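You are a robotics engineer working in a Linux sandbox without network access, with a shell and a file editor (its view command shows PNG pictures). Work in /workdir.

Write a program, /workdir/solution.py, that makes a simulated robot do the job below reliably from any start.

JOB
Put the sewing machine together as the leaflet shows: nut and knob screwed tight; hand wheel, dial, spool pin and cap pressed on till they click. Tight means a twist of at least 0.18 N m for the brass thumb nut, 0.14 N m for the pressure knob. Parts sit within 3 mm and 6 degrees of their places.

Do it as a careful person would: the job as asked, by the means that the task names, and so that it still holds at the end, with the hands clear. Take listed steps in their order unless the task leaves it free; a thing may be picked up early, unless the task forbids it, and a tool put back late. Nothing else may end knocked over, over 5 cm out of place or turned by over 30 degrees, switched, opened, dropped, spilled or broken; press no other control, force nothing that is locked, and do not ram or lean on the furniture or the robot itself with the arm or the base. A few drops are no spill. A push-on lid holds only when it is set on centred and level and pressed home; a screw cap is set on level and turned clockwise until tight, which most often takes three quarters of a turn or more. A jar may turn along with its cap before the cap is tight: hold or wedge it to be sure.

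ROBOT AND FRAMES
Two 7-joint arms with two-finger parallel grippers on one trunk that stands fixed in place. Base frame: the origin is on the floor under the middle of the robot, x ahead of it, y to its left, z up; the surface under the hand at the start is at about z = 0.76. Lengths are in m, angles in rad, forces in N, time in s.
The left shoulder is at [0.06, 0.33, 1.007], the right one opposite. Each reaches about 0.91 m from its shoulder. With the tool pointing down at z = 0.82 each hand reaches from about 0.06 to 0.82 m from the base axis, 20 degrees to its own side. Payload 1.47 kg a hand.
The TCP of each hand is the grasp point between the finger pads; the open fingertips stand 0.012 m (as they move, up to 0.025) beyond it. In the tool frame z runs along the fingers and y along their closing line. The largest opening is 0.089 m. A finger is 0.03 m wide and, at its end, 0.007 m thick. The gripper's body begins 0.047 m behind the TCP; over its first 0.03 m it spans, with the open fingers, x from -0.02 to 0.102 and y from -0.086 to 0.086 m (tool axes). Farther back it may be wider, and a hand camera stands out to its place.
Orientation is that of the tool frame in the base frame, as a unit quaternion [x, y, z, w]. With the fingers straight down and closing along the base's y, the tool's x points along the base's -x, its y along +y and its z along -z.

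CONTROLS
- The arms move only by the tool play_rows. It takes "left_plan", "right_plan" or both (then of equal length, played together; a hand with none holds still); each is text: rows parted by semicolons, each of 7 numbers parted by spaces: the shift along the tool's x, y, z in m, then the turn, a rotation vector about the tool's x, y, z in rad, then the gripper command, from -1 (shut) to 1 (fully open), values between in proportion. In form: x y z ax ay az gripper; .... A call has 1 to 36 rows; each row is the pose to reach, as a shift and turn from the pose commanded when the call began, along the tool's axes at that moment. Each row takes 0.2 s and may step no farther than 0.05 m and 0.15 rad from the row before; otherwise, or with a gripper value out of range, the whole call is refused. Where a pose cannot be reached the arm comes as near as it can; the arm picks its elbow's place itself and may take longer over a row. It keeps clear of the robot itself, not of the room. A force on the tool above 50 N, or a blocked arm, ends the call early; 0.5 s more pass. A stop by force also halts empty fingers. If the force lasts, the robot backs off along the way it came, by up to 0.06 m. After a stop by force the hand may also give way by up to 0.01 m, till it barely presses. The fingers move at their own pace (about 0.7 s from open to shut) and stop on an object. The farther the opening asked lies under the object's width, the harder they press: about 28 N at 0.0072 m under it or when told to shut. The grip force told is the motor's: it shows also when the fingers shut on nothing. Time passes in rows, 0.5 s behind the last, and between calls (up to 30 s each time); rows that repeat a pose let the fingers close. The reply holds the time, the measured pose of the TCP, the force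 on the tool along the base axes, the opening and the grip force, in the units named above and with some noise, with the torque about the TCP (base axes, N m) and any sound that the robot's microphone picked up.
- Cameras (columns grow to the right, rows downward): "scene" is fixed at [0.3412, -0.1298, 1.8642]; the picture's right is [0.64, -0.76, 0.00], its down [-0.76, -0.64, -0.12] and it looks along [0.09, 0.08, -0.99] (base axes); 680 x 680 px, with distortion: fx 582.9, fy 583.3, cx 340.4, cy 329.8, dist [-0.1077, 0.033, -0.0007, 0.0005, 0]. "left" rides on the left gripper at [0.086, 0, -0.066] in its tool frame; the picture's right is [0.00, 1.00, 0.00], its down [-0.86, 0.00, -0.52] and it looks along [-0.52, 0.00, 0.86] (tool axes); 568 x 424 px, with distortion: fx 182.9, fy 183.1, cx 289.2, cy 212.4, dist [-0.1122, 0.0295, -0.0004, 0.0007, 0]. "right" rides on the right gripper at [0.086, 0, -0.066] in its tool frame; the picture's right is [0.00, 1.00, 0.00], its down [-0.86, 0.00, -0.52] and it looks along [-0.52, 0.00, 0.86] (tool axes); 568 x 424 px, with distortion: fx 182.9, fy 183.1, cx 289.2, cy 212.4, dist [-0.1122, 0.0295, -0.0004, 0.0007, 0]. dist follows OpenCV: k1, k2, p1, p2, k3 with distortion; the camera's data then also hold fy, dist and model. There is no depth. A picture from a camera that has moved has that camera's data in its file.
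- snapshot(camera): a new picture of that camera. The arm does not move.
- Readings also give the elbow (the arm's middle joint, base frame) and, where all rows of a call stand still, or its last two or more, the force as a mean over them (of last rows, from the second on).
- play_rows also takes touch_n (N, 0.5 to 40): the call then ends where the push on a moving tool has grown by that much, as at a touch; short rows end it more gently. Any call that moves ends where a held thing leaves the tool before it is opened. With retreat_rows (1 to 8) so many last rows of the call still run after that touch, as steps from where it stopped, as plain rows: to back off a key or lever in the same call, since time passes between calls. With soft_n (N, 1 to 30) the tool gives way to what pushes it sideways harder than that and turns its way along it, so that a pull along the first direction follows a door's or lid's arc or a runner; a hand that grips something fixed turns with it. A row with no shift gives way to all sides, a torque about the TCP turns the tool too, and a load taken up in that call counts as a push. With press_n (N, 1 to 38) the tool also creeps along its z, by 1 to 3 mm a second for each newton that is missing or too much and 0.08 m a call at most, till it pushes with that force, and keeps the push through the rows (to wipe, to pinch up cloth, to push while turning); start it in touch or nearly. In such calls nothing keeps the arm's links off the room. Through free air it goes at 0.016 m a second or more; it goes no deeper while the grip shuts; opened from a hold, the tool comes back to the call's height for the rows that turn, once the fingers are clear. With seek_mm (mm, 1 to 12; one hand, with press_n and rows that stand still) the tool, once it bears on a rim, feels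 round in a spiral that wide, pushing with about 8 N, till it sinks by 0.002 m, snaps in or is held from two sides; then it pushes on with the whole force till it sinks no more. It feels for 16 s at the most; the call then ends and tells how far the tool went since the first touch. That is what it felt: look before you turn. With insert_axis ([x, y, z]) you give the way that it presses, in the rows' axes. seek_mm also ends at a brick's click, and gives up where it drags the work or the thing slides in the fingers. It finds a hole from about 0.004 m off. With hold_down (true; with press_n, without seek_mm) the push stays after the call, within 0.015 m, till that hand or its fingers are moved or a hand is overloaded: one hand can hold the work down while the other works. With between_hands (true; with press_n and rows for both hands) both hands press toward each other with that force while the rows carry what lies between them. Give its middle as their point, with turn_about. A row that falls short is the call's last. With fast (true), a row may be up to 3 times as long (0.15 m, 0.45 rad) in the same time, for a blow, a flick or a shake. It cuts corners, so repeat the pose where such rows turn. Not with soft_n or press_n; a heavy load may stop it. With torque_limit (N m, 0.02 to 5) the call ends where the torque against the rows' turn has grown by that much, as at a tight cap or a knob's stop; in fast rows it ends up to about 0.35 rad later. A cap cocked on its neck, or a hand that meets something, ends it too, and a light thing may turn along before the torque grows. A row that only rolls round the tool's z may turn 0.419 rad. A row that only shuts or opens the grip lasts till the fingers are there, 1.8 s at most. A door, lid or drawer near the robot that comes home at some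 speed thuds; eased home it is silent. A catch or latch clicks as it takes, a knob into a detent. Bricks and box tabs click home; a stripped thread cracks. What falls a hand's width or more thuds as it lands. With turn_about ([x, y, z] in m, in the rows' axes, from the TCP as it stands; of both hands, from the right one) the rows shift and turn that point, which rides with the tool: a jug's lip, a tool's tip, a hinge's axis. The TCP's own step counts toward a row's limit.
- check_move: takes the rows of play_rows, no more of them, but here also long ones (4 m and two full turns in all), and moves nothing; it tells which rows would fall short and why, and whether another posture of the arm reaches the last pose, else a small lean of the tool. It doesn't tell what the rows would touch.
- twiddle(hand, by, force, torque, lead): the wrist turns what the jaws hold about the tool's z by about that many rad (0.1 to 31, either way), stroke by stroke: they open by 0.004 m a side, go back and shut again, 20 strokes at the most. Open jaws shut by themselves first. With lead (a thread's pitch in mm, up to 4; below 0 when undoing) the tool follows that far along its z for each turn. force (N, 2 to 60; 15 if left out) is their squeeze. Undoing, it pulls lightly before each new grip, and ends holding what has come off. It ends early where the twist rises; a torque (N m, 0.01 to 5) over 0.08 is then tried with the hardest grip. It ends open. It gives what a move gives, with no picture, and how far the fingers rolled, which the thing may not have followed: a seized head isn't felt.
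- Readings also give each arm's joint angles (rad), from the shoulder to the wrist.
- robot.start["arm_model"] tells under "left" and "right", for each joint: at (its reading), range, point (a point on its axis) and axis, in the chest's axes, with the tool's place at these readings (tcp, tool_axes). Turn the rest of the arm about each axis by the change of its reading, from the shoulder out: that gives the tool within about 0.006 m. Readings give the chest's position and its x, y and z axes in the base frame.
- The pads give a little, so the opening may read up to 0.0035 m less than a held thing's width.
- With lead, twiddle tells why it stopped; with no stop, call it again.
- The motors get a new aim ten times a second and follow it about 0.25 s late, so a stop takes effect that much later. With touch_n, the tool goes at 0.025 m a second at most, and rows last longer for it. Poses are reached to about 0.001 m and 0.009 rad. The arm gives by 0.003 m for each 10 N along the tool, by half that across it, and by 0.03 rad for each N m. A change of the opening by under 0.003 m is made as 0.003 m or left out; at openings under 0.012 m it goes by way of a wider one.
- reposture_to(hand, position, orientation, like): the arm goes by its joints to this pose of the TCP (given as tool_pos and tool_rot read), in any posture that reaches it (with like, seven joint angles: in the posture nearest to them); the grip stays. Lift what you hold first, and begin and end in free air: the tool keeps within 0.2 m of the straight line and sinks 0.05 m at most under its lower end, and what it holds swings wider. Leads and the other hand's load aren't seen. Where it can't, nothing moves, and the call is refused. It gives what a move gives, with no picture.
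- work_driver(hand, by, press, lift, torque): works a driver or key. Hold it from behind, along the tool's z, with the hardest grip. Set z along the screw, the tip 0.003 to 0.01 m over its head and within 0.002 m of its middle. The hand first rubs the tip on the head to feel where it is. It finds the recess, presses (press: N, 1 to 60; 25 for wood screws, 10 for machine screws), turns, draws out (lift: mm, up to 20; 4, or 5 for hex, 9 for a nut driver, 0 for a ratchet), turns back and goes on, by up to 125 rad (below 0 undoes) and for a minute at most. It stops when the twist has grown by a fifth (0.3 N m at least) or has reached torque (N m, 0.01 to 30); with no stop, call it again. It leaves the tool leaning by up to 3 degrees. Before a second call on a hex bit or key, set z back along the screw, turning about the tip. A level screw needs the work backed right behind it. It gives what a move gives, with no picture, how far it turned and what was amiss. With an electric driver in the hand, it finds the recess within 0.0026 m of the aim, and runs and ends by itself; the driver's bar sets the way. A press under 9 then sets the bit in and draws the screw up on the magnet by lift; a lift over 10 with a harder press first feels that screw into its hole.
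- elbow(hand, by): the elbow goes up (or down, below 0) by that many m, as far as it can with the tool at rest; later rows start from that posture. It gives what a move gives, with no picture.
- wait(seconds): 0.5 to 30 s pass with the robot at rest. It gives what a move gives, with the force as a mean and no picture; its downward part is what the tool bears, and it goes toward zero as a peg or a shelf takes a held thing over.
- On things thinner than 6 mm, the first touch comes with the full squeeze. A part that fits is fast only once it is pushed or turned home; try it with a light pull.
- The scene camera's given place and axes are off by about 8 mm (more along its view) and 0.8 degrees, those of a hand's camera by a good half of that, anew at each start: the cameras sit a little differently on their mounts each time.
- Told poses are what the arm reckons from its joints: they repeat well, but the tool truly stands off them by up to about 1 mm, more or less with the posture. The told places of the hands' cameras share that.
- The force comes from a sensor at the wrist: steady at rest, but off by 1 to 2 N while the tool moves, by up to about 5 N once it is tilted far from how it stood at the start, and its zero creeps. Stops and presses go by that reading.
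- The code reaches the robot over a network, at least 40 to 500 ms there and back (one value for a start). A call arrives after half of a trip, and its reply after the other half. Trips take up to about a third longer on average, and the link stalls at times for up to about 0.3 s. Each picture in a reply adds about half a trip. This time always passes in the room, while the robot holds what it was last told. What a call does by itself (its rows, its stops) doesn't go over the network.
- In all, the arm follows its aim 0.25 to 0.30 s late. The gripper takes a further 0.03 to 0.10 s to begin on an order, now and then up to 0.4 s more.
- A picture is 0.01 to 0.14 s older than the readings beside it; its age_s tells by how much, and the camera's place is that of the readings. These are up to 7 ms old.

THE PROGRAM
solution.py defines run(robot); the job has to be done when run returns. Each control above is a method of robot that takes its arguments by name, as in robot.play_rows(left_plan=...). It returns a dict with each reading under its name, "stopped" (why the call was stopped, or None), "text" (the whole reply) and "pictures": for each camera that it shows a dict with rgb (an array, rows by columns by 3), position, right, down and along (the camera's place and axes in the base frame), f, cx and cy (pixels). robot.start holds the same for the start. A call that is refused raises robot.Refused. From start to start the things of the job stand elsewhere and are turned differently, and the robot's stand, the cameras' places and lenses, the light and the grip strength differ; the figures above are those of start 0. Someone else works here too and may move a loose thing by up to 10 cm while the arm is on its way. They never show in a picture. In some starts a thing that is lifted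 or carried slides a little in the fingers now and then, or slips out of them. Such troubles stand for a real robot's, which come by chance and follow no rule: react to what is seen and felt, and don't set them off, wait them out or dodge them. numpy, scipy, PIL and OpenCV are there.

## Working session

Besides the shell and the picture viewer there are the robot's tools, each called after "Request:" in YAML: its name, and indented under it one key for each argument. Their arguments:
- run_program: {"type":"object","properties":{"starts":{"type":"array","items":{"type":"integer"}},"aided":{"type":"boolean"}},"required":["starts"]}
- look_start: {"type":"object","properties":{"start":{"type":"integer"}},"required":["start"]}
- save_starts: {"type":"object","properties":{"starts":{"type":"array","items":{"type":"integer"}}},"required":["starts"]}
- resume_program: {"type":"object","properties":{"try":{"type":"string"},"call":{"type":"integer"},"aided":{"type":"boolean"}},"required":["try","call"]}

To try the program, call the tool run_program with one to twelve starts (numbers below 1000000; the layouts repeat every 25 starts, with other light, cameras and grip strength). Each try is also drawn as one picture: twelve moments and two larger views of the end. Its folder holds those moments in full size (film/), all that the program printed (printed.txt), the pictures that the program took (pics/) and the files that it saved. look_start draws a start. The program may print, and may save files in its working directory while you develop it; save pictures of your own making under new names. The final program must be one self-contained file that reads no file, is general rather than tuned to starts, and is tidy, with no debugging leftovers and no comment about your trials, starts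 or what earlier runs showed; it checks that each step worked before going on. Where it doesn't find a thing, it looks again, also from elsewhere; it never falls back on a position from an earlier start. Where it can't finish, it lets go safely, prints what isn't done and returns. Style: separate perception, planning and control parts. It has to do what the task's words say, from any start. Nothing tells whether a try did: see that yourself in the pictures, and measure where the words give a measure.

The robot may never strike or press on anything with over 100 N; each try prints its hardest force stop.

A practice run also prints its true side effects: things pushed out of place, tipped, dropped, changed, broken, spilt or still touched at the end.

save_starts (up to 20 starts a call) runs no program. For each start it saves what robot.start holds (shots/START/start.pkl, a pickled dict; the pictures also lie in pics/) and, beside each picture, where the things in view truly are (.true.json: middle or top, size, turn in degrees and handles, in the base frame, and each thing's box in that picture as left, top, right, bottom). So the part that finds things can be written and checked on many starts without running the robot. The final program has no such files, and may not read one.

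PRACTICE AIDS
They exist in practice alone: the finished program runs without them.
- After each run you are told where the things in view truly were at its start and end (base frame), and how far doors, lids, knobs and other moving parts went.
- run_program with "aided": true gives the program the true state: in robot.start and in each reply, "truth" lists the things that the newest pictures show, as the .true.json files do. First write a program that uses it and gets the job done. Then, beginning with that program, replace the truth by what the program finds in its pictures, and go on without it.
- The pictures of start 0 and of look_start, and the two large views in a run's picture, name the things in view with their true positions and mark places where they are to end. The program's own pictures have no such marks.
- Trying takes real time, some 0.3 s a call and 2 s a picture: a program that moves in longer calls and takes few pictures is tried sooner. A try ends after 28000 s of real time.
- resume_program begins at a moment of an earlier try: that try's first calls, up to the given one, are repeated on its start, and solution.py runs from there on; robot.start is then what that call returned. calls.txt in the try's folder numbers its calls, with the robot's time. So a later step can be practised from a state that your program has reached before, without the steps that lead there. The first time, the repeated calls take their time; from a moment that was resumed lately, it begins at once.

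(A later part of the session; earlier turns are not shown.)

```bash
cd /workdir/dev; cat p4_ctrl.py q_dev.py
```

```text
# =============================================================================
# 4. Control
# =============================================================================

PECKS = [radius * MM * heading(angle * DEG) for radius, first in ((1.6, 0), (2.9, 30)) for angle in range(first, 360, 60)]


class Trouble(Exception):
    """A step did not go as planned."""


class Mishap(Trouble):
    """A trouble that came by chance, so that the same step may well work next time."""


class Hand:
    """One arm with its gripper and camera.  `pose` is where the tool is, `aim` where it was
    last sent; `load` is the part that it holds and `grip` that part's pose in the tool frame."""

    def __init__(self, robot, side):
        self.robot, self.side = robot, side
        self.kinematics = Kinematics(robot.start, side)
        self.camera = Camera()
        self.load = self.grip = None
        self.command = 1.0
        self.offset = np.zeros(3)
        self.sounds = ""
        self._read(robot.start)
        self.first_view = self._view(robot.start, 1.0)
        self.aim = self.pose
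        shoulder = self.kinematics.shoulder
        self.rest = frame(shoulder + [0.27, 0.25 * shoulder[1], 0.13], pointing_down(-np.sign(shoulder[1]) * math.pi / 2))
        self.berth = Shape().box((-90, 140), (-115, 115), (-350, 60)).solids.at(self.rest)
        self.foot = Shape().cylinder((*shoulder[:2] / MM, 0), 80, (600, 1080)).solids
        self.neighbour = Solids()

    @property
    def pose(self):
        return self.camera.base @ self.told

    def _read(self, reply):
        side = self.side
        self.told = frame(reply[side + "_tool_pos"] + self.offset,
                          Rotation.from_quat(reply[side + "_tool_rot"]).as_matrix())
        self.joints = np.array(reply[side + "_joint angles"])
        self.width = max(reply[side + "_grip_width"], 0.0)
        self.force = np.array(reply.get(side + "_mean force", reply[side + "_force"]))
        self.sounds += str(reply.get("heard") or "")
        self.reply = reply
        return reply

    def _order(self, control, **arguments):
        try:
            return self._read(control(**arguments))
        except self.robot.Refused as refusal:
            raise Trouble(f"the robot refused a move: {refusal}") from refusal

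    def _view(self, reply, trust):
        """A picture also tells the tool's pose, more finely than the readings do."""
        view = View(reply["pictures"][self.side], self.camera, gripper_solids(round(self.width / MM)))
        told = view.told @ inverse(LENS)
        self.offset = self.offset + trust * (told[:3, 3] - self.told[:3, 3])
        self.told = told
        return view

    def look(self):
        return self._view(self.robot.snapshot(camera=self.side), 0.2)

    def lost_load(self):
        return self.load is not None and self.width < self.held_width - 3 * MM

    def can_reach(self, poses, solids):
        joints, strain = self.kinematics.solve(np.array(poses))
        return (np.isfinite(strain).all() and self.kinematics.forearm_room(joints, solids + self.neighbour) > 0
                and all(room(self.neighbour + self.foot, pose, FULL_OPENING) > 0.015 for pose in poses))

    def play(self, poses, springy=False, **options):
        """Runs through the poses, a row each.  Tells whether the call was stopped on the way.
        springy: the tool bears on something, and is meant to lag behind its aim."""
        poses = list(poses)
        while poses:
            rows = [difference(inverse(self.aim) @ pose, np.eye(4)) for pose in poses[:36]]
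            rows = rows[:next((i for i, row in enumerate(rows) if np.linalg.norm(row[3:]) > 1.9), 36)]
            plan = ";".join(" ".join(f"{value:.5f}" for value in (*row, self.command)) for row in rows)
            reply = self._order(self.robot.play_rows, **{self.side + "_plan": plan}, **options)
            self.aim, poses = poses[len(rows) - 1], poses[len(rows):]
            if self.lost_load():
                self.aim = self.pose
                raise Mishap("it slipped out of the fingers")
            lag = difference(self.aim, self.pose)
            astray = np.linalg.norm(lag[:3]) > 2.5 * MM or np.linalg.norm(lag[3:]) > 1.5 * DEG
            if reply["stopped"] or astray and not springy or "press_n" in options:
                self.aim = self.pose
                if reply["stopped"] or poses:
                    return True
        return False

    def follow(self, legs, pace=1.0):
        """Moves along the legs of a route, gently at the ends of each."""
        rows, last = [], self.aim
        for leg in legs:
            dense = [pose for a, b in zip([last] + leg, leg) for pose in line_between(a, b, 0.003)]
            steps = np.array([difference(b, a) for a, b in zip([last] + dense, dense)])
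            times = np.cumsum(np.maximum(np.linalg.norm(steps[:, :3], axis=1) / 0.04,
                                         np.linalg.norm(steps[:, 3:], axis=1) / 0.108)) / pace
            ease = [mark for mark in (0.3,) if mark < times[-1] / 2]
            count = math.ceil(times[-1] - sum(ease))
            marks = np.r_[ease, np.linspace(sum(ease), times[-1], count + 1)[1:]]
            marks = np.r_[marks[:-1], [times[-1] - 0.12] * int(times[-1] > 0.5), times[-1]]
            rows += [dense[i] for i in np.minimum(np.searchsorted(times, marks), len(dense) - 1)]
            last = leg[-1]
        stopped = self.play(rows + [last])
        if not stopped and 4 * MM < np.linalg.norm(self.pose[:3, 3] - last[:3, 3]) < 0.03:
            debug("short landing", mmdeg(difference(self.pose, last)), self.force)
            stopped = self.play(line_between(self.aim, last) + [last], touch_n=10)
        if stopped or np.linalg.norm(self.pose[:3, 3] - last[:3, 3]) > 4 * MM:
            raise Trouble(f"the {self.side} hand did not get where it was sent")
        if len(rows) > 1:
            self.aim = between(self.aim, self.pose, 0.8 if len(rows) > 6 else 0.4)

    def go(self, goal, solids):
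        legs = plan_route(self, goal, solids)
        if legs is None:
            raise Trouble(f"the {self.side} hand has no clear way")
        self.follow(legs, 1.0 if self.load is None else 0.7)
        self.raise_elbow()

    def raise_elbow(self):
        """The elbow sags as the tool is turned; this brings it back up."""
        natural = self.kinematics.solve(self.pose[None])[0][0]
        best, now = self.kinematics.forward(np.array([natural, self.joints]))[1][:, 3]
        if np.linalg.norm(best - now) > 0.1 and best[2] > now[2] + 0.01:
            self._order(self.robot.elbow, hand=self.side, by=float(best[2] - now[2]))
            debug("elbow", best[2] - now[2], self.joints, mmdeg(difference(self.pose, self.aim)), self.reply["stopped"], self.reply["t"])
            self.aim = self.pose

    def move(self, goal, pace=0.5):
        """A short, straight move in free air."""
        self.follow([[goal]], pace)

    def trim(self, goal):
        """Makes a short move, and then up for what the tool has missed of it."""
        self.move(goal, 0.3)
        miss = (goal - self.pose)[:3, 3]
        if np.linalg.norm(miss) > 0.5 * MM:
            self.play([shifted(self.aim, miss)] * 2)

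    def feel(self, goal, touch=3.0, step=4 * MM, **options):
        """Moves straight toward the goal till something is touched.  Tells whether it was."""
        return self.play(line_between(self.aim, goal, step), touch_n=touch, **options)

    def open(self, width):
        self.command = float(np.clip(2 * width / FULL_OPENING - 1, -1, 1))
        self.play([self.aim] * (4 if self.holding() else 2))

    def spread(self, width, solids):
        """Sets the opening, after rising till the fingers have room to move."""
        for rise in np.arange(0, 0.12, 0.01):
            pose = shifted(self.aim, Z * rise)
            if all(room(solids, pose, opening) > 0.008 for opening in np.linspace(self.width, width, 3)):
                break
        if rise:
            self.move(pose, 1.0)
        self.open(width)

    def holding(self):
        return self.reply[self.side + "_grasp_force"] > 3

    def shut(self):
        self.command = -1.0
        self.play([self.aim] * 3)

    def ahead(self, home, axis):
        """How far the tool still has to go against the axis to be home."""
        return (self.pose - home)[:3, 3] @ axis

    def advance(self, home, axis, short):
        """Feels toward home till it is that near or gets no farther.  Returns the way left."""
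        while True:
            before = self.ahead(home, axis)
            touched = self.feel(shifted(self.aim, -axis * (max(before, 0) + 4 * MM)), 4.0, 2 * MM)
            left = self.ahead(home, axis)
            debug("felt", touched, left / MM, mmdeg(difference(self.pose, home)), self.force)
            if left < short or before - left < MM:
                return left

    def peck(self, home, axis, short, stuck):
        """Tries again a little beside the line on which the tool got stuck that far from home,
        all round, till it gets deeper.  Returns the way left."""
        for offset in PECKS:
            self.play([shifted(self.aim, axis * (stuck + 3 * MM - self.ahead(home, axis)))] * 2)
            self.trim(shifted(home, axis * (stuck + 3 * MM) + offset))
            self.feel(shifted(self.aim, -axis * 8 * MM), 4.0, 1.5 * MM)
            debug("peck", offset / MM, mmdeg(difference(self.pose, home)), self.force)
            if self.ahead(home, axis) < stuck - MM and self.advance(home, axis, short) < stuck - 2.5 * MM:
                break
        return self.ahead(home, axis)

    def seek(self, axis, width):
        """Feels round in a spiral for the way in, against the axis."""
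        way = (-axis @ self.aim[:3, :3]).round(4).tolist()
        self.play([self.aim] * 12, press_n=8, insert_axis=way, seek_mm=width / MM)

    def clicked(self):
        """Whether a catch was heard to take, and not to let go since."""
        return max(self.sounds.rfind("snap"), self.sounds.rfind("click")) > self.sounds.rfind("pop")

    def press(self, axis, force, travel):
        """Pushes harder and harder against the axis till a click is heard, or the force or the
        travel is reached; then takes the push off.  Tells whether it clicked."""
        start, touch, unloaded = self.aim, self.pose, self.force
        for depth in np.arange(1, 30) * MM:
            push, gone = (self.force - unloaded) @ axis, (touch - self.pose)[:3, 3] @ axis
            debug("press", depth / MM - 1, push, gone / MM, mmdeg(difference(self.pose, touch)), self.force - unloaded, self.sounds)
            if self.clicked() or push > force or gone > travel or self.play([shifted(start, -axis * depth)] * 3, True):
                break
        for _ in range(4):
            push = (self.force - unloaded) @ axis
            if push > 2.5:
                self.play([shifted(self.aim, axis * (push * 0.2 * MM + 0.5 * MM))] * 3, True)
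                debug("unload", mmdeg(difference(self.pose, self.aim)), self.force - unloaded, self.sounds)
        return self.clicked()

    def twiddle(self, by, torque, pitch):
        """Turns what is between the fingers.  Tells how far they rolled, and whether the twist was reached."""
        reply = self._order(self.robot.twiddle, hand=self.side, by=by, force=15, torque=torque, lead=pitch / MM)
        self.aim = self.pose
        if "nothing" in str(reply["stopped"]):
            raise Trouble("it is no longer between the fingers")
        return reply.get("fingers rolled", 0.0), "torque asked" in str(reply["stopped"])


# ---- dev harness ----
import pickle, time, sys, types, os, json, traceback
class _G: robot=None; n=0; truth=[]; t=0; views=[]; tag=''
def debug(*a):
    print(f'[{_G.n} t{_G.t:.0f} c{time.process_time():.0f}]',*[np.round(x, 2) if isinstance(x, (float, np.ndarray)) else x for x in a], flush=True)
def mmdeg(d): return np.round(np.r_[d[:3]*1e3,d[3:]/DEG],1)
_NAME={'cotton reel':'pink cotton reel','lower bobbin':'pink bobbin','winder bobbin':'pink bobbin'}
def truth(part,pose):
    c=carry(pose,part.middle); T=[t for t in _G.truth or [] if t['name']==_NAME.get(part.name,part.name)]
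    mine=f'at {np.round(c*1e3,1)} tilt {angle_between(pose[:3,2],Z)/DEG:.1f}'
    if not T: return mine
    t=min(T,key=lambda t:np.linalg.norm(t['centre']-c)); return mine+f' ERR {np.round((c-t["centre"])*1e3,1)} true tilt {t["tilt"]}'
class Proxy:
    def __getattr__(s,name):
        if name.startswith('__'): raise AttributeError(name)
        f=getattr(_G.robot,name)
        if name in('start','Refused'): return f
        def call(**k):
            r=f(**k); _G.n+=1; _G.t=r.get('t',_G.t)
            if name=='snapshot':
                tr=r.get('truth'); _G.truth=tr if isinstance(tr,list) else []
            with open('trace.txt','a') as o:
                o.write(f'#{_G.n} {name} '+str({a:(b if not a.endswith('plan') else f"{b.count(';')+1} rows .. "+b.split(';')[-1]) for a,b in k.items()})+'\n'+('' if name=='snapshot' else r['text'])+'\n')
            return r
        return call
_view=Hand._view
def _v(self,reply,trust):
    v=_view(self,reply,trust); v.n=_G.n; v.truth=_G.truth; v.side=self.side; v.load=self.load and self.load.name; v.grip=self.grip; f=open('views.bin','ab'); pickle.dump({k:(vars(x) if k=='blockers' else x) for k,x in vars(v).items() if k!='camera'},f); f.close(); return v
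Hand._view=_v
class _U(pickle.Unpickler):
    def find_class(s,m,n): return globals()[n] if n in globals() and m in(__name__,'solution','__main__','builtins') and n not in('object','list','dict','set') else super().find_class(m,n)
def run(robot):
    np.set_printoptions(precision=2,suppress=True,linewidth=200)
    if __name__ not in sys.modules or not hasattr(sys.modules[__name__],'Assembler'): sys.modules[__name__]=types.SimpleNamespace(**globals())
    _G.robot=robot; cfg=json.load(open('/workdir/dev/cfg.json'))
    def save(tag): pickle.dump((a,_G.n),open(f'state_{_G.n}.pkl','wb')); debug('== checkpoint',tag)
    try:
        if 'arm_model' not in robot.start or robot.start.get('t',0)>1:
            a,_G.n=_U(open('/workdir/runs/'+cfg['state'],'rb')).load()
            for new in kit_parts():
                old=a.world.parts.pop(new.name); new.pose,new.fitted,new.fast,new.handled=old.pose,old.fitted,old.fast,getattr(old,'handled',False); a.world.parts[new.name]=new
            a.world.board,a.world.bed=board_shape(),bed_shape()
        else:
            a=Assembler(Proxy()); a.prepare(); save('prepared')
        for part in a.world.parts.values():
            if not part.fitted:
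                debug('=====',part.name); a.install(part); save(part.name)
            if part.name==cfg.get('until'): break
        else: a.inspect(); debug('ALL DONE')
    except Exception: traceback.print_exc(file=sys.stdout,limit=-3)
    try: a.withdraw()
    finally:
        pickle.dump((a,_G.views),open('views.pkl','wb')); print('\n'*2500)
```

```bash
cd /workdir/dev; cat p5_job.py
```

```text
# =============================================================================
# 5. The job
# =============================================================================

SURVEY_SPOTS = ((-0.15, 0.08), (-0.15, 0.33), (0.13, 0.36), (0.15, 0.14))
ATTEMPTS = 12
SEARCH_ORDER = ("machine arm", "top cover", "needle plate", "hand wheel", "tension dial", "felt pad", "cotton reel",
                "brass thumb nut", "bobbin case", "spool cap", "pressure knob", "feed dog", "lower bobbin",
                "winder bobbin", "needle bar", "spool pin")


class Assembler:
    """Carries out the leaflet."""

    def __init__(self, robot):
        self.robot = robot
        self.world = World()
        self.hands = [Hand(robot, side) for side in HANDS]
        self.active = None
        for hand, other in zip(self.hands, self.hands[::-1]):
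            hand.neighbour = other.berth + other.foot

    def headroom(self):
        """The world's solids, and the space in which unseen things may stand."""
        unseen = Shape().box((-300, 340), (-520, 520), (0, 38))
        unseen.box((340, 800), (-900, 900), (0, 300))
        for side in (-1, 1):
            unseen.box((-250, 800), sorted((560 * side, 900 * side)), (0, 300))
        return self.world.solids() + unseen.solids.at(self.world.kit)

    def use(self, hand):
        """Gets the other hand out of this one's way."""
        if hand is not self.active:
            other = next(other for other in self.hands if other is not hand)
            other.go(other.rest, self.world.solids())
            self.active = hand

    def look_at(self, hand, target, distances, earlier=(), yaws=None, ignoring=()):
        """A picture of the target from the best place that the hand can get to, in a list that
        is empty if there is no such place."""
        self.use(hand)
        solids = self.headroom()
        eyes = [view.eye for view in earlier]
        for _, tool in zip(range(4), viewpoints(hand, target, solids, distances, eyes, yaws, self.world.solids(*ignoring))):
            try:
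                hand.go(tool, solids if room(solids, hand.aim, hand.width) > 0.005 else self.world.solids())
                return [hand.look()]
            except Trouble as trouble:
                debug("look", trouble)
        return []

    def nearest_hand(self, point):
        return min(self.hands, key=lambda hand: np.linalg.norm(hand.kinematics.shoulder - point)
                   - 0.05 * (hand is self.active))

    # --- getting to know the place ---

    def find_bed(self):
        scene = View(self.robot.start["pictures"]["scene"], Camera())
        self.world.rack_up(find_kit(self.world, [scene] + [hand.first_view for hand in self.hands]))

    def calibrate(self, hand, leading):
        """Learns how the hand's camera sits from pictures of the bed taken all round, and the
        bed's height from a light touch.  The leading hand's frame becomes the common one."""
        world, camera = self.world, hand.camera
        well = np.array([-0.008, 0.06, BED_HEIGHT])
        views = self.look_at(hand, carry(world.kit, well), (0.24, 0.3))
        if leading:
            world.rack_up(align_bed(world, views))
        outward = carry(world.kit, well) - hand.kinematics.shoulder
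        side = np.sign(np.cross(outward, hand.pose[:3, 0])[2])
        for yaw in math.atan2(-outward[1], -outward[0]) + side * np.array([130, 65, 0, -65, -130]) * DEG:
            views += self.look_at(hand, carry(world.kit, well), (0.15, 0.18, 0.22), views[1:], yaw + np.array([0, -15, 15]) * DEG)
        if len(views) < 4:
            raise Trouble("the bed can't be seen from enough sides")
        others = world.solids("bed")
        bed = fit_mount(world.bed, world.kit, views, well, others)
        debug("cal0", hand.side, bed[:3, 3] / MM, mmdeg(difference(camera.mount, np.eye(4))), Match(world.bed, bed, views, others).edges)
        if Match(world.bed, bed, views, others).edges < PLAUSIBLE:
            camera.mount = np.eye(4)
            raise Trouble("the bed was not made out")
        bed = frame(bed[:3, 3] + Z * self.touch_bed(hand, bed), turn_between(bed[:3, 2], Z) @ bed[:3, :3])
        views += self.survey(hand)
        bed = fit_pose(world.bed, bed, views, slack((5, 5, 0.02), (0.01, 0.01, 2)), others, (3, 2, 1.2, 0.8, 0.7), camera=camera)
        if leading:
            world.rack_up(bed)
        else:
            camera.base = frame(world.kit[:3, 3] - bed[:3, 3])
            hand.aim = camera.base @ hand.aim
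        camera.white = measure_white(world, views)
        match = Match(world.bed, world.kit, views, others)
        debug("cal1", hand.side, mmdeg(difference(bed, np.eye(4))), mmdeg(difference(camera.mount, np.eye(4))), match.edges, match.paint, camera.white)
        return views

    def touch_bed(self, hand, bed):
        """How far the bed's top lies above its place in that pose, by the fingertips."""
        spot = carry(bed, np.array([-0.02, 0.01, BED_HEIGHT + finger_reach(0)]))
        solids = self.world.solids()
        tools = np.array([frame(spot + Z * 0.015, pointing_down(yaw)) for yaw in np.arange(16) * 22.5 * DEG])
        joints, strain = hand.kinematics.solve(tools)
        cost = strain + 0.4 * np.abs(joints - hand.joints).max(1) + [100 * (room(solids, tool, 0) < 0.012) for tool in tools]
        above = tools[cost.argmin()]
        hand.spread(0.001, solids)
        hand.go(above, solids)
        if not hand.feel(shifted(above, -Z * 0.025), 2.0, 2 * MM):
            raise Trouble("the bed was not felt")
        height = hand.pose[2, 3] - spot[2]
        hand.move(shifted(above, Z * 0.04), 1.0)
        hand.spread(FULL_OPENING, solids)
        return height

    def survey(self, hand, earlier=()):
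        """Pictures of all the table on this hand's side, from elsewhere than the earlier ones."""
        side, views = np.sign(hand.kinematics.shoulder[1]), []
        for x, y in SURVEY_SPOTS:
            spot = carry(self.world.kit, np.array([x, y * side, 0.02]))
            near = [view for view in earlier if np.linalg.norm(view.eye - spot) < 0.32]
            views += self.look_at(hand, spot, (0.22, 0.26, 0.3), near, ignoring=self.world.parts)
        return views

    def take_stock(self, views):
        """Finds every part in the pictures, the easily told ones first."""
        world, search = self.world, Search(self.world, views)
        for part in world.parts.values():
            if part.rack is not None:
                others = world.solids(part.name)
                match = follow_part(part, part.pose, best_views(views, carry(part.pose, part.middle), others, 4), others)
                debug("rack", part.name, match.grade, match.length, mmdeg(difference(match.pose, part.pose)))
                part.pose = tidy_pose(part, match.pose) if match.grade > PLAUSIBLE else None
        for count, fallen, least in ((6, 0, LIKELY), (10, 4, 0.52)):
            for part in (world.parts[name] for name in SEARCH_ORDER):
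                if part.pose is None:
                    matches = search.matches(part, count, fallen, 0.54)
                    part.pose = matches[0].pose if matches and matches[0].grade > least else None
                    debug("stock", part.name, fallen, np.array([m.grade for m in matches]), part.pose is not None and truth(part, part.pose))
        for part in world.parts.values():
            if part.pose is None and part.rack is not None:
                part.pose = world.kit @ part.rack

    # --- finding a part ---

    def close_ups(self, part, pose, views, count):
        """Adds near pictures of the part, from other sides."""
        middle = carry(pose, part.balance)
        distances = max(0.125, 1.9 * part.radius) * np.array([1, 1.2, 1.45, 1.75])
        hand = self.nearest_hand(middle)
        for _ in range(count):
            views = views + self.look_at(hand, middle + Z * 0.008, distances, views, ignoring=[part.name])
        return views

    def examine(self, part, seen):
        """Looks closely at where the part is thought to be.  Tells whether it is there, and adds
        the pictures to those seen."""
        world, pose = self.world, part.pose
        others = world.solids(part.name).near(pose[:3, 3], 0.4)
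        views = self.close_ups(part, pose, [], 2)
        match = levelled(part, follow_part(part, pose, views, others), views, others)
        if match.grade < SURE + 0.04 or 0.2 < abs(match.pose[2, 2]) < 0.9999 and part.small:
            views = self.close_ups(part, pose, views, 1)
            match = levelled(part, follow_part(part, pose, views, others), views, others)
        for upright in (True, False):
            if match.grade < LIKELY + 0.04:
                other = identify(world, part, carry(pose, part.middle), views, upright)
                match = other if other.evidence > match.evidence and world.allows(part, other.pose) else match
        if world.at_seat(part, match.pose):
            least = 0.6 if part.blends else FAINT
        else:
            match = right_way_up(part, match, views, others)
            least = 0.5 if part.rack is not None and np.linalg.norm((match.pose - world.kit @ part.rack)[:3, 3]) < 5 * MM else PLAUSIBLE
        debug("examine", part.name, len(views), match.grade, match.edges, match.paint, match.length, truth(part, match.pose))
        part.pose = match.pose if match.grade > least else None
        seen += views
        return part.pose is not None

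    def locate(self, part):
        """Makes sure where the part is; searches the table if it is not where it was last seen."""
        last, views = part.pose, []
        if last is not None and self.examine(part, views):
            return views
        if part.rack is not None and not part.handled:
            part.pose = self.world.kit @ part.rack
            if self.examine(part, views):
                return views
        first = self.active if last is None else self.nearest_hand(last[:3, 3])
        for hand in [None] * bool(views) + 2 * sorted(self.hands, key=lambda hand: hand is not first):
            views += self.survey(hand, views) if hand else []
            matches = Search(self.world, views).matches(part, *((12, 5) if hand else (3, 2)))
            debug("search", hand and hand.side, np.array([m.grade for m in matches]))
            for match in matches[:3]:
                if match.grade > (FAINT if hand else 0.52):
                    part.pose = match.pose
                    if self.examine(part, views):
                        return views
        raise Trouble("it was not found")

    def refresh(self, views):
        """Follows the machine in new pictures: the bed may slide, and the arm has some play."""
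        world = self.world
        for name, stray in (("bed", slack((1, 1, 0.02), (0.01, 0.01, 0.3))), ("machine arm", slack((0.4, 0.4, 0.1), 0.25)),
                            ("top cover", slack((0.2, 0.2, 0.02), (0.01, 0.01, 0.15)))):
            if name == "bed" or world.parts[name].fitted:
                loose = world.part_solids(*[part.name for part in world.riders(name)], name).near(world.pose(name)[:3, 3], 0.5)
                match = follow_assembly(world, name, views, stray, loose)
                debug("refresh", name, match.grade, match.length, mmdeg(difference(match.pose, world.pose(name))), name != "bed" and truth(world.parts[name], match.pose))
                if match.grade > PLAUSIBLE:
                    world.move(name, match.pose)

    def misplacement(self, part):
        """How far the part is from its seat, as a share of what is allowed."""
        goal, poses = self.world.goal(part), same_poses(part, part.pose)
        tilt = min(angle_between(pose[:3, 2], goal[:3, 2]) if part.round else np.linalg.norm(difference(pose, goal)[3:])
                   for pose in poses)
        shift = np.linalg.norm(carry(part.pose, part.middle) - carry(goal, part.middle))
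        debug("misplacement", part.name, (carry(part.pose, part.middle) - carry(goal, part.middle)) / MM, tilt / DEG)
        return max(shift / (3 * MM), tilt / (6 * DEG))

    def is_fitted(self, part):
        """Finds the part, and tells whether it sits in its place and is fast."""
        views = self.locate(part)
        if np.linalg.norm(self.world.seat_offset(part)) < 0.03:
            self.refresh(views)
        allowed = 1.5 if part.clicks else 0.85
        if self.misplacement(part) > allowed:
            part.fast = not (part.clicks or part.twist)
            return False
        return part.fast

    # --- carrying a part ---

    def grasp(self, part, transfer):
        world, hand = self.world, transfer.hand
        self.use(hand)
        others = world.solids(part.name).near(part.pose[:3, 3], 0.4)
        hand.spread(transfer.take_opening, world.solids())
        tool = transfer.start @ transfer.hold
        hand.go(shifted(tool, way_out(tool) * 0.035), world.solids())
        match = settle(part, transfer.start, [hand.look()], others, slack((2, 2, 0.1), (0.1, 0.1, 0.1 if part.round else 1)))
        debug("hover", match.grade, match.length, mmdeg(difference(match.pose, transfer.start)), truth(part, match.pose))
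        if match.grade < 0.42 and match.length > 40:
            raise Mishap("it has moved")
        tool, part.handled = match.pose @ transfer.hold, True
        hand.move(shifted(tool, way_out(tool) * 0.025))
        if hand.feel(tool, 4.0, 3 * MM) and np.linalg.norm(hand.pose[:3, 3] - tool[:3, 3]) > 2 * MM:
            raise Trouble("the fingers met something on the way")
        hand.play([tool] * 2)
        hand.shut()
        debug("shut", hand.width / MM, transfer.width / MM, hand.force, mmdeg(difference(hand.pose, tool)), hand.reply[hand.side + "_grasp_force"])
        if not -5 * MM < hand.width - transfer.width < 2.5 * MM:
            raise Trouble("the fingers did not close on it")
        pose = shifted(match.pose, -carry(inverse(hand.pose), tool[:3, 3])[1] * hand.pose[:3, 1])
        view = hand.look()
        match = settle(part, pose, [view], others, slack((0.7, 0.7, 0.1), 1.0))
        debug("gripped", match.grade, match.length, mmdeg(difference(match.pose, pose)), truth(part, match.pose))
        hand.grip = inverse(hand.pose) @ revised(part, pose, match, [view], others)
        hand.load, hand.held_width, part.pose = part, hand.width, None

    def lift(self, hand, stroke):
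        goal = shifted(hand.aim, stroke)
        if hand.feel(goal, 25.0, 5 * MM):
            self.let_go(hand, hand.width + 0.006)
            raise Trouble("it is stuck")
        self.check_load(hand)

    def check_load(self, hand):
        """Looks at how the part now sits in the fingers."""
        part, view = hand.load, hand.look()
        others = self.world.solids().near(hand.pose[:3, 3], 0.3)
        match = follow_load(part, hand.pose, hand.grip, view, others)
        debug("load", hand.width / MM, match.grade, match.length, mmdeg(difference(inverse(hand.pose) @ match.pose, hand.grip)), truth(part, match.pose))
        hand.grip = inverse(hand.pose) @ revised(part, hand.pose @ hand.grip, match, [view], others)
        debug("   now", truth(part, hand.pose @ hand.grip))
        return view

    def let_go(self, hand, opening):
        """Opens the fingers and draws them off what they held."""
        if hand.load:
            hand.load.pose, hand.load = hand.pose @ hand.grip, None
        hand.open(opening)
        hand.move(shifted(hand.aim, way_out(hand.aim) * 0.03), 0.4)

    def put_down(self, hand, pose, opening, height=0.025):
        """Lowers the held part till it stands in that pose, and lets go."""
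        hand.go(shifted(pose, Z * height) @ inverse(hand.grip), self.world.solids())
        self.check_load(hand)
        tool = pose @ inverse(hand.grip)
        hand.move(shifted(tool, Z * (height - 0.017)))
        hand.feel(shifted(tool, -Z * 0.006), 2.5, 1.5 * MM)
        self.let_go(hand, opening)

    # --- fitting a part ---

    def line_up(self, part, transfer):
        """Carries the part to just before its place.  Returns the tool's pose with the part home."""
        world, hand = self.world, transfer.hand
        axis = world.goal(part)[:3, 2]
        hand.go(shifted(transfer.end, axis * (part.depth + 0.012)) @ inverse(hand.grip), world.solids())
        view = self.check_load(hand)
        base = "machine arm" if "machine arm" in world.carriers(part) else "bed"
        match = follow_assembly(world, base, [view], slack((0.7, 0.7, 0.1), 0.01), part.shape.solids.at(hand.pose @ hand.grip))
        debug("machine", base, match.grade, match.length, mmdeg(difference(match.pose, world.pose(base))))
        seen = match.pose @ inverse(world.pose(base)) if match.grade > FAINT else np.eye(4)
        home = seen @ transfer.end @ inverse(hand.grip)
        hand.trim(shifted(home, axis * (part.depth + 0.004)))
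        return home

    def slide_home(self, part, hand, home, axis):
        """Feels the part onto its seat, or as far as its thread or catch.  Where it meets an
        edge, a small part that goes over a post is tapped down all round; else, or if that fails,
        the hand feels for the way in a spiral.  Tells whether the part got there."""
        short = part.thread + 1.5 * MM if part.twist else (4.5 * MM if part.clicks else 1.5 * MM)
        left = hand.advance(home, axis, short)
        if part.on_post and left > max(short, part.depth - 3 * MM):
            left = hand.peck(home, axis, short, left)
        for width in (4 * MM, 6 * MM):
            if left > short and not (part.on_post and part.clicks):
                hand.seek(axis, width)
                debug("seek", mmdeg(difference(hand.pose, home)), hand.force, hand.reply["stopped"])
                left = hand.advance(home, axis, short)
        beside = np.linalg.norm(np.cross((hand.pose - home)[:3, 3], axis))
        return left < max(short, min(short + 2.5 * MM, part.depth / 2)) and beside < 5.5 * MM

    def screw_tight(self, part, hand, home):
        """Turns the part down its thread till the twist rises, and stays up on a second try."""
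        hand.load, part.pose = None, hand.pose @ hand.grip
        start, axis, turned = hand.pose, home[:3, 2], 0.0
        way = np.clip((home - start)[:3, 3] @ axis + MM, 0, part.thread)
        for _ in range(9):
            rolled, tight = hand.twiddle(9, 1.5 * part.twist, part.pitch)
            turned += rolled
            debug("twiddle", turned, mmdeg(difference(hand.pose, start)), hand.reply["stopped"], hand.sounds)
            if tight and rolled < 1:
                part.pose = self.world.goal(part)
                return True
            sunk = min(turned / (2 * math.pi) * part.pitch, way)
            axes = turn_between(hand.pose[:3, 2], start[:3, 2]) @ hand.pose[:3, :3]
            hand.move(frame(start[:3, 3] + sunk * start[:3, 2], axes), 0.3)
            hand.raise_elbow()
        return False

    def seat(self, part, transfer, in_place):
        """Brings the held part home, makes it fast and lets go.  A part that won't go in or
        won't click is drawn back and lined up anew."""
        hand, goal = transfer.hand, self.world.goal(part)
        axis = goal[:3, 2]
        for _ in range(3):
            if in_place:
                home = shifted(hand.pose, -axis * carry(inverse(goal), (hand.pose @ hand.grip)[:3, 3])[2])
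            else:
                home = self.line_up(part, transfer)
            hand.sounds, in_place = "", False
            if self.slide_home(part, hand, home, axis):
                debug("seated", (lambda m: (m.grade, m.length, mmdeg(difference(m.pose, transfer.end)), truth(part, m.pose)))(settle(part, hand.pose @ hand.grip, [hand.look()], self.world.solids(), slack(1, 4))))
                if not part.clicks or hand.press(axis, 30, max(hand.ahead(home, axis), 0) + 9 * MM):
                    break
            if hand.feel(shifted(hand.aim, axis * (part.depth + 0.012 - hand.ahead(home, axis))), 15.0):
                break
        else:
            raise Trouble("it would not go in")
        if part.twist:
            part.fast = self.screw_tight(part, hand, home)
        self.let_go(hand, transfer.leave_opening)
        if part.clicks:
            part.fast = hand.clicked()
            part.pose = goal if part.fast else part.pose

    def plan(self, part, shunned, in_place):
        """shunned: the hands and tool poses with which the work on this part came to nothing."""
        nearest = self.nearest_hand(part.pose[:3, 3])
        hands = [(hand, 1.0 * (hand is not self.active) + 0.5 * (hand is not nearest)
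                  + 2.0 * sum(failed is hand for failed, _ in shunned)) for hand in self.hands]
        tools = [tool for _, tool in shunned]
        transfer, final = plan_move(self.world, part, hands, tools, in_place)
        if transfer is None and angle_between(part.pose[:3, 2], Z) < 25 * DEG:
            part.pose = squared(part, part.pose)
            transfer, final = plan_move(self.world, part, hands, tools, in_place)
        if transfer is None:
            raise Trouble("there is no way to hold it")
        return transfer, final

    def install(self, part):
        """Works on a part till it is seen to be fitted."""
        shunned, in_place, trouble = [], False, None
        for _ in range(ATTEMPTS):
            transfer = None
            try:
                if trouble:
                    self.recover()
                trouble = None
                if self.is_fitted(part):
                    part.fitted = True
                    part.pose = self.world.goal(part) if part.clicks or part.twist else part.pose
                    return
                beside, before = self.world.seat_offset(part)
                in_place = not (in_place or part.fast) and beside < 3 * MM and before < part.depth + MM
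                transfer, final = self.plan(part, shunned, in_place)
                debug("plan", transfer.hand.side, final, in_place, transfer.cost, transfer.hold[:3, 3] / MM, turn_vector(transfer.hold[:3, :3] @ DOWN) / DEG)
                self.grasp(part, transfer)
                if not (in_place and final):
                    self.lift(transfer.hand, transfer.lift)
                if final:
                    self.seat(part, transfer, in_place)
                else:
                    self.put_down(transfer.hand, transfer.end, transfer.leave_opening)
            except Trouble as caught:
                debug("TROUBLE", part.name, caught)
                trouble = caught
                if transfer and not isinstance(trouble, Mishap):
                    shunned.append((transfer.hand, (transfer.end if transfer.hand.load else transfer.start) @ transfer.hold))
        raise Trouble(f"{part.name}: {trouble or 'it does not stay in its place'}")

    def recover(self):
        """Gets the working hand empty and clear after a mishap."""
        hand = self.active
        if hand.load and not hand.lost_load():
            part = hand.load
            deep = part.rack is not None and part.rack[2, 3] > 0.012
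            try:
                self.put_down(hand, plan_setting_aside(self.world, hand), hand.width + 0.008, 0.025 + deep * part.depth)
                return
            except Trouble:
                if hand.load and not hand.lost_load():
                    hand.feel(shifted(hand.aim, -Z * 0.3), 3.0, 5 * MM)
        if hand.load:
            part, pose = hand.load, hand.pose @ hand.grip
            drop = carry(pose, part.hull)[:, 2].min() - self.world.floor(pose[None, :3, 3])[0]
            hand.load, part.pose = None, shifted(pose, -Z * drop)
        if hand.command < 0.9:
            hand.open(hand.width + 0.008)
        hand.play(line_between(hand.aim, shifted(hand.aim, way_out(hand.aim) * 0.03)))

    def prepare(self):
        self.find_bed()
        views = []
        for hand in self.hands[::-1]:
            try:
                views += self.calibrate(hand, not views)
            except Trouble as trouble:
                debug("TROUBLE", trouble)
                self.recover()
                views += self.calibrate(hand, not views)
        self.take_stock(views)

    def inspect(self):
        """Looks the finished machine over, and takes up any part that seems amiss."""
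        world, arm = self.world, self.world.parts["machine arm"]
        views = self.close_ups(arm, arm.pose, [], 3)
        self.refresh(views)
        for part in world.parts.values():
            match = follow_part(part, part.pose, views, world.solids(part.name), 2 * MM)
            debug("inspect", part.name, match.grade, match.length)
            if match.length > 100 and match.grade < FAINT:
                part.fitted = False
                self.install(part)

    def withdraw(self):
        """Leaves both hands empty and clear of the work."""
        for _ in range(3):
            try:
                if self.active:
                    if self.active.load or self.active.holding():
                        self.recover()
                    self.active.go(self.active.rest, self.world.solids())
                return
            except Trouble:
                self.active.play(line_between(self.active.aim, shifted(self.active.aim, Z * 0.05)), touch_n=10)
```

```bash
cd /workdir; cat dev/pr.sh dev/tr.sh dev/lib.py /tmp/ed.py; grep -a "TROUBLE\|ALL DONE\|Trouble:" runs/020_start76/printed.txt runs/020_start79/printed.txt | cut -c1-170
```

```text
#!/bin/bash
# pr.sh run_start from to [exclude]
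grep -v '^$' /workdir/runs/$1/printed.txt | awk -v a=$2 -v b=$3 '{if(substr($0,1,1)=="["){n=substr($1,2)+0}} n>=a&&n<=b' | grep -v "${4:-unload}" | sed 's/  */ /g; s/ t[0-9]* c[0-9]*\]/]/; s/true tilt/tt/; s/\[ /[/g' | cut -c1-${5:-170}
#!/bin/bash
# tr.sh run side from to
f=$(ls -d /workdir/runs/$1*)/trace.txt; o=right; [ $2 = right ] && o=left
grep -v "^$o\|^chest\|elbow:\|joint angles\|joints allow\|^$\|_rot:" $f | awk -v a=$3 -v b=$4 '/^#/{n=substr($1,2)+0; if(n>=a&&n<=b) printf "\n"} n>=a&&n<=b{printf "%s | ",$0}' | sed "s/$2_//g" | cut -c1-${5:-700}; echo
import sys,pickle,glob,json,time; sys.path.insert(0,'/workdir/dev')
for _f in sorted(glob.glob('/workdir/dev/p[0-9]*.py')): exec(compile(open(_f).read(),_f,'exec'))
from vw import sheet
np.set_printoptions(precision=2,suppress=True,linewidth=170)
def overlay(view,items,c,half,n=360,gain=1.3,others=Solids()):
    c=np.array(c); u=view.project(np.array([c]))[0]; r=half/np.linalg.norm(c-view.eye)*view.focal[0]/max(.6,unit(c-view.eye)@view.pose[:3,2]); s=n/(2*r)
    M=np.array([[s,0,n/2-s*u[0]],[0,s,n/2-s*u[1]]]); im=np.clip(cv2.warpAffine(view.rgb,M,(n,n),flags=cv2.INTER_CUBIC)*gain,0,255).astype(np.uint8)
    for shape,pose in items:
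        t=Trace(shape,pose,view,others,2)
        if len(t.index)<1: continue
        g,sup=t.misses(t.pixels,.7)
        for p,q in zip(t.pixels,sup):
            cv2.circle(im,tuple(np.round((M@np.r_[p,1])*8).astype(int)),7,(0,255,0) if q>.4 else (255,0,0),-1,cv2.LINE_AA,3)
    return im
def mmdeg(d): return np.round(np.r_[d[:3]*1e3,d[3:]/DEG],2)
RUNS=['008_start14','009_start26','009_start27','010_start43','010_start44','010_start45','010_start47']
def load_run(run):
    d=pickle.load(open(f'/workdir/runs/{run}/log.pkl','rb')); w=World(); w.kit=d['kit']; cams={}
    for s in HANDS: cams[s]=Camera(); vars(cams[s]).update(d['cams'][s])
    for p in w.parts.values():
        if p.rack is not None: p.pose=w.kit@p.rack
    vs=[]
    for e in d['log']:
        v=View(e['picture'],cams[e['side']],gripper_solids(round(e['width']/MM))); v.tag=e['tag']; v.truth=e['truth']; v.side=e['side']; vs.append(v)
    return w,vs,d
for _n in ('_G','Proxy'): globals()[_n]=type(_n,(),{})
class _U(pickle.Unpickler):
    def find_class(s,m,n): return globals()[n] if m in('<run_path>',) else super().find_class(m,n)
def load_try(run,name='views.pkl'):
    a,V=_U(open(glob.glob(f'/workdir/runs/{run}*/{name}')[0],'rb')).load()
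    if name=='views.pkl' and not V:
        f=open(glob.glob(f'/workdir/runs/{run}*/views.bin')[0],'rb')
        try:
            while True:
                v=View.__new__(View); vars(v).update(pickle.load(f)); b=Solids(); vars(b).update(v.blockers); v.blockers=b; v.camera=a.hands[HANDS.index(v.side)].camera; V.append(v)
        except EOFError: pass
    for new in kit_parts():
        old=a.world.parts[new.name]; new.handled=getattr(old,'handled',False); new.pose,new.fitted,new.fast=old.pose,old.fitted,getattr(old,"fast",True); a.world.parts[new.name]=new
    a.world.board,a.world.bed=board_shape(),bed_shape()
    return a,({v.n:v for v in V} if name=='views.pkl' else V)
def measure(build,params,items,others=Solids(),fitpose=True,rounds=(2.0,1.2,.7,.6)):
    """Gauss-Newton on shape parameters (mm). items: list of [pose, views]."""
    names=list(params); x=np.array([params[k] for k in names],float); x0=x.copy()
    for spread in rounds:
        for it in range(2):
            s=build(**dict(zip(names,x))); H=np.eye(len(x))/9; g=(x0-x)/9
            ds=[build(**dict(zip(names,x+1e-3*e))) for e in np.eye(len(x))]
            for item in items:
                if fitpose: item[0]=fit_pose(s,item[0],item[1],slack(1,1),others,(spread,))
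                for t in traces_of(s,item[0],item[1],others,math.ceil(2.2*spread+.5)):
                    eye=carry(inverse(item[0]),t.view.eye)
                    J=np.array([dot(t.view.project(carry(item[0],d.outline(eye)[0][t.index]))-t.pixels,t.normal)/1e-3 if len(d.edges)==len(s.edges) else 0*t.weight for d in ds]).T
                    gap,sup=t.misses(t.pixels,spread); wt=t.weight*sup/.8
                    H+=J.T@(J*wt[:,None]); g+=J.T@(wt*gap)
            x+=np.linalg.solve(H,g)
    sd=np.sqrt(np.diag(np.linalg.inv(H)))
    print(', '.join(f'{k}={v:.2f}±{e:.2f}' for k,v,e in zip(names,x,sd))); return build(**dict(zip(names,x)))
def sub(f,*pairs):
    s=open('/workdir/dev/'+f).read()
    for a,b in zip(pairs[::2],pairs[1::2]):
        assert s.count(a)==1,(f,s.count(a),a)
        s=s.replace(a,b)
    open('/workdir/dev/'+f,'w').write(s)
def swap(f,start,end,new):
    s=open('/workdir/dev/'+f).read()
    assert s.count(start)==1,(f,s.count(start),start)
    i=s.index(start); j=s.index(end,i+1) if end else len(s)
    open('/workdir/dev/'+f,'w').write(s[:i]+new+s[j:])
runs/020_start76/printed.txt:[534 t1410 c173] TROUBLE winder bobbin it slipped out of the fingers
runs/020_start76/printed.txt:[536 t1413 c174] TROUBLE winder bobbin the right hand has no clear way
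runs/020_start76/printed.txt:[538 t1416 c174] TROUBLE winder bobbin the right hand has no clear way
runs/020_start76/printed.txt:[540 t1418 c174] TROUBLE winder bobbin the right hand has no clear way
runs/020_start76/printed.txt:[542 t1421 c174] TROUBLE winder bobbin the right hand has no clear way
runs/020_start76/printed.txt:[544 t1424 c175] TROUBLE winder bobbin the right hand has no clear way
runs/020_start76/printed.txt:[546 t1427 c175] TROUBLE winder bobbin the right hand has no clear way
runs/020_start76/printed.txt:[548 t1430 c175] TROUBLE winder bobbin the right hand has no clear way
runs/020_start76/printed.txt:[550 t1432 c176] TROUBLE winder bobbin the right hand has no clear way
runs/020_start76/printed.txt:[552 t1435 c176] TROUBLE winder bobbin the right hand has no clear way
runs/020_start76/printed.txt:[554 t1438 c176] TROUBLE winder bobbin the right hand has no clear way
runs/020_start76/printed.txt:[556 t1440 c176] TROUBLE winder bobbin the right hand has no clear way
runs/020_start76/printed.txt:<run_path>.Trouble: winder bobbin: the right hand has no clear way
runs/020_start79/printed.txt:[124 t313 c66] TROUBLE lower bobbin the right hand did not get where it was sent
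runs/020_start79/printed.txt:[126 t316 c67] TROUBLE lower bobbin the right hand has no clear way
runs/020_start79/printed.txt:[128 t319 c67] TROUBLE lower bobbin the right hand has no clear way
runs/020_start79/printed.txt:[130 t322 c67] TROUBLE lower bobbin the right hand has no clear way
runs/020_start79/printed.txt:[132 t325 c67] TROUBLE lower bobbin the right hand has no clear way
runs/020_start79/printed.txt:[134 t328 c68] TROUBLE lower bobbin the right hand has no clear way
runs/020_start79/printed.txt:[136 t331 c68] TROUBLE lower bobbin the right hand has no clear way
runs/020_start79/printed.txt:[138 t334 c68] TROUBLE lower bobbin the right hand has no clear way
runs/020_start79/printed.txt:[139 t335 c68] TROUBLE lower bobbin the right hand has no clear way
runs/020_start79/printed.txt:[140 t337 c69] TROUBLE lower bobbin the right hand has no clear way
runs/020_start79/printed.txt:[141 t338 c69] TROUBLE lower bobbin the right hand has no clear way
runs/020_start79/printed.txt:[142 t340 c69] TROUBLE lower bobbin the right hand has no clear way
runs/020_start79/printed.txt:<run_path>.Trouble: lower bobbin: the right hand has no clear way
```

```bash
cd /workdir; dev/pr.sh 020_start76 515 536; echo; dev/tr.sh 020_start76 right 530 536 900; echo; dev/pr.sh 020_start79 115 126; dev/tr.sh 020_start79 right 122 126 900; grep -a -A30 "^#124 " runs/020_start79/trace.txt | head -40 | cut -c1-300
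```

```text
[521] examine winder bobbin 3 0.7 0.62 0.89 411.63 at [274.7 230. 770.6] tilt 90.0 ERR [0.7 1. 0.6] tt 90
[521] misplacement winder bobbin [-194.95 116.15 -173.31] 89.72
[521] plan right False False 9.34 [-19.8 0. 19.58] [0. -75. 0.]
[525] elbow 0.04 [1. 0.58 0.36 1.7 -0.59 0.92 1.77] [0.2 -1. 0.2 0.2 -0.5 0. ] None 1393.8
[526] hover 0.64 118.11 [-0.5 -0.3 -0. 0. 0. -0. ] at [274.1 229.7 770.6] tilt 90.0 ERR [0.1 0.7 0.6] tt 90
[530] shut 19.7 20.2 [-0.04 -0.35 0.88] [0.1 0.6 -0.3 -0. 0.4 0.4] 27.6
[531] gripped 0.53 146.14 [-0. -0. -0. 0. 0.3 -0. ] at [274.1 230.3 770.6] tilt 89.7 ERR [0.1 0.3 -0.4] tt 90
[533] load 19.7 0.59 132.09 [-0.3 -0.2 0.4 -0. 0.2 0. ] at [274. 230. 805.1] tilt 90.2 ERR [-1. 1. -0.9] tt 90
[533] now at [274.2 229.8 805.6] tilt 90.0 ERR [-0.8 0.8 -0.4] tt 90
[534] TROUBLE winder bobbin it slipped out of the fingers
[536] TROUBLE winder bobbin the right hand has no clear way


#530 play_rows {'plan': '3 rows .. 0.00000 0.00000 0.00000 0.00000 0.00000 0.00000 -1.00000'} | t: 1400.3 | tool_pos: [0.2605, 0.2314, 0.7899] | force: [0.0, -0.3, 0.9] | mean force: [-0.04, -0.35, 0.88] | torque: [0.07, 0.02, 0.03] | grip_width: 0.0197 | grasp_force: 27.6 | 
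#531 snapshot {'camera': 'right'} | 
#532 play_rows {'plan': '8 rows .. 0.00905 0.00000 -0.03381 0.00000 0.00000 0.00000 -1.00000', 'touch_n': 25.0} | t: 1402.7 | tool_pos: [0.2607, 0.2308, 0.8249] | force: [0.0, -0.5, 0.9] | torque: [0.09, 0.02, 0.03] | grip_width: 0.0197 | grasp_force: 27.4 | 
#533 snapshot {'camera': 'right'} | 
#534 play_rows {'plan': '26 rows .. 0.08943 -0.06034 0.02750 -0.01718 0.30397 -1.86162 -1.00000'} | t: 1409.9 | tool_pos: [0.3595, 0.2827, 0.8213] | force: [0.3, -0.4, 0.9] | torque: [0.05, 0.07, 0.05] | grip_width: 0.0 | grasp_force: 23.4 | stopped in row 26 (right hand): the held thing left the tool; the commanded pose is now the measured one | 
#535 play_rows {'plan': '4 rows .. 0.00000 0.00000 0.00000 0.00000 0.00000 0.00000 -0.82022'} | t: 1411.5 | tool_pos: [0.3591, 0.2826, 0.821] | force: [0.1, -0.4, 0.7] | mean force: [0.09, -0.49, 0.64] | torque: [0.06, 0.03, 0.05] | grip_width: 0.0082 | grasp_force: 0.1 | 
#536 play_rows {'plan': '3 rows .. 0.00206 0.00000 -0.02993 0.00000 0.00000 0.00000 -0.82022'} | t: 1412.8 | tool_pos: [0.346, 0.28, 0.8479] | force: [0.0, -0.4, 0.9] | torque: [0.05, 0.05, 0.04] | grip_width: 0.0082 | grasp_force: 0.1 | 


[119] examine lower bobbin 3 0.87 0.88 0.95 398.86 at [328.3 280.5 771.3] tilt 36.6 ERR [0.3 -0.5 0.3] tt 38
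[119] misplacement lower bobbin [-150.15 245.4 -24.43] 36.63
[119] plan right True False 6.29 [-0.01 0. 33.09] [0. 0. 0.]
[123] short landing [19.2 -13.3 13. -0.1 0.2 -2.5] [0. 0.3 0. ]
[124] TROUBLE lower bobbin the right hand did not get where it was sent
[126] TROUBLE lower bobbin the right hand has no clear way

#122 play_rows {'plan': '2 rows .. 0.00000 0.00000 0.00000 0.00000 0.00000 0.00000 -0.23146'} | t: 306.5 | tool_pos: [0.3296, -0.413, 1.1362] | force: [0.0, -0.1, -0.1] | mean force: [0.06, 0.14, -0.01] | torque: [0.0, 0.01, 0.01] | grip_width: 0.0343 | grasp_force: 0.0 | 
#123 play_rows {'plan': '26 rows .. -0.69334 0.01918 0.30841 0.50291 0.49921 -1.51928 -0.23146'} | t: 312.2 | tool_pos: [0.3311, 0.2672, 0.8409] | force: [0.0, 0.3, 0.0] | torque: [-0.05, 0.03, -0.02] | grip_width: 0.0343 | grasp_force: 0.1 | right hand out of reach, approached as far as the arm can: row 24 (row 24: the arm would meet the other arm; short by 0.025 m and 0.035 rad) | 
#124 play_rows {'plan': '4 rows .. -0.02357 -0.01261 -0.00129 0.02765 0.00280 -0.03388 -0.23146', 'touch_n': 10} | t: 313.2 | tool_pos: [0.3316, 0.2669, 0.8413] | force: [0.1, 0.3, -0.2] | torque: [-0.05, 0.01, -0.02] | grip_width: 0.0343 | grasp_force: 0.0 | right hand out of reach, approached as far as the arm can: row 1 (row 1: the arm would meet the other arm; short by 0.009 m and 0.017 rad) | 
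#125 play_rows {'plan': '2 rows .. 0.00000 0.00000 0.00000 0.00000 0.00000 0.00000 -0.04944'} | t: 314.5 | tool_pos: [0.3317, 0.2667, 0.8412] | force: [0.2, 0.2, -0.1] | mean force: [0.1, 0.21, -0.09] | torque: [-0.04, 0.03, -0.01] | grip_width: 0.0422 | grasp_force: 0.1 | 
#126 play_rows {'plan': '3 rows .. 0.01783 0.00000 -0.02412 0.00000 0.00000 0.00000 -0.04944'} | t: 315.9 | tool_pos: [0.3313, 0.2663, 0.8711] | force: [0.2, 0.0, -0.3] | torque: [-0.03, 0.01, -0.01] | grip_width: 0.0422 | grasp_force: 0.1 | 

#124 play_rows {'right_plan': '4 rows .. -0.02357 -0.01261 -0.00129 0.02765 0.00280 -0.03388 -0.23146', 'touch_n': 10}
t: 313.2
left_tool_pos: [0.329, 0.4131, 1.1364]
left_tool_rot: [0.706, 0.708, -0.001, 0.002]
left_force: [0.1, 0.2, -0.1]
left_torque: [-0.01, 0.02, 0.0]
left_grip_width: 0.0307
left_grasp_force: 0.0
left_joint angles: [-0.494, -0.632, 0.119, 2.105, 0.073, 1.665, 1.182]
left_elbow: [-0.052, 0.2621, 1.274]
right_tool_pos: [0.3316, 0.2669, 0.8413]
right_tool_rot: [0.95, -0.018, 0.313, 0.006]
right_force: [0.1, 0.3, -0.2]
right_torque: [-0.05, 0.01, -0.02]
right_grip_width: 0.0343
right_grasp_force: 0.0
right_joint angles: [0.995, 0.747, 0.445, 1.504, -1.089, 1.105, 1.962]
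right_elbow: [0.168, -0.122, 1.1901]
right hand out of reach, approached as far as the arm can: row 1 (row 1: the arm would meet the other arm; short by 0.009 m and 0.017 rad)
right joints allow a turn about the tool's z of: [1.047, -5.061]
chest position: [-0.0002, 0.0001, 1.0069]
chest axes: [[1.0, 0.0, 0.0], [0.0, 1.0, 0.0], [0.0, 0.0, 1.0]]
#125 play_rows {'right_plan': '2 rows .. 0.00000 0.00000 0.00000 0.00000 0.00000 0.00000 -0.04944'}
t: 314.5
left_tool_pos: [0.329, 0.413, 1.1364]
left_tool_rot: [0.706, 0.708, -0.001, 0.002]
left_force: [0.2, 0.2, 0.0]
left_mean force: [0.09, 0.22, -0.06]
left_torque: [-0.01, 0.03, 0.0]
left_grip_width: 0.0307
left_grasp_force: 0.1
```

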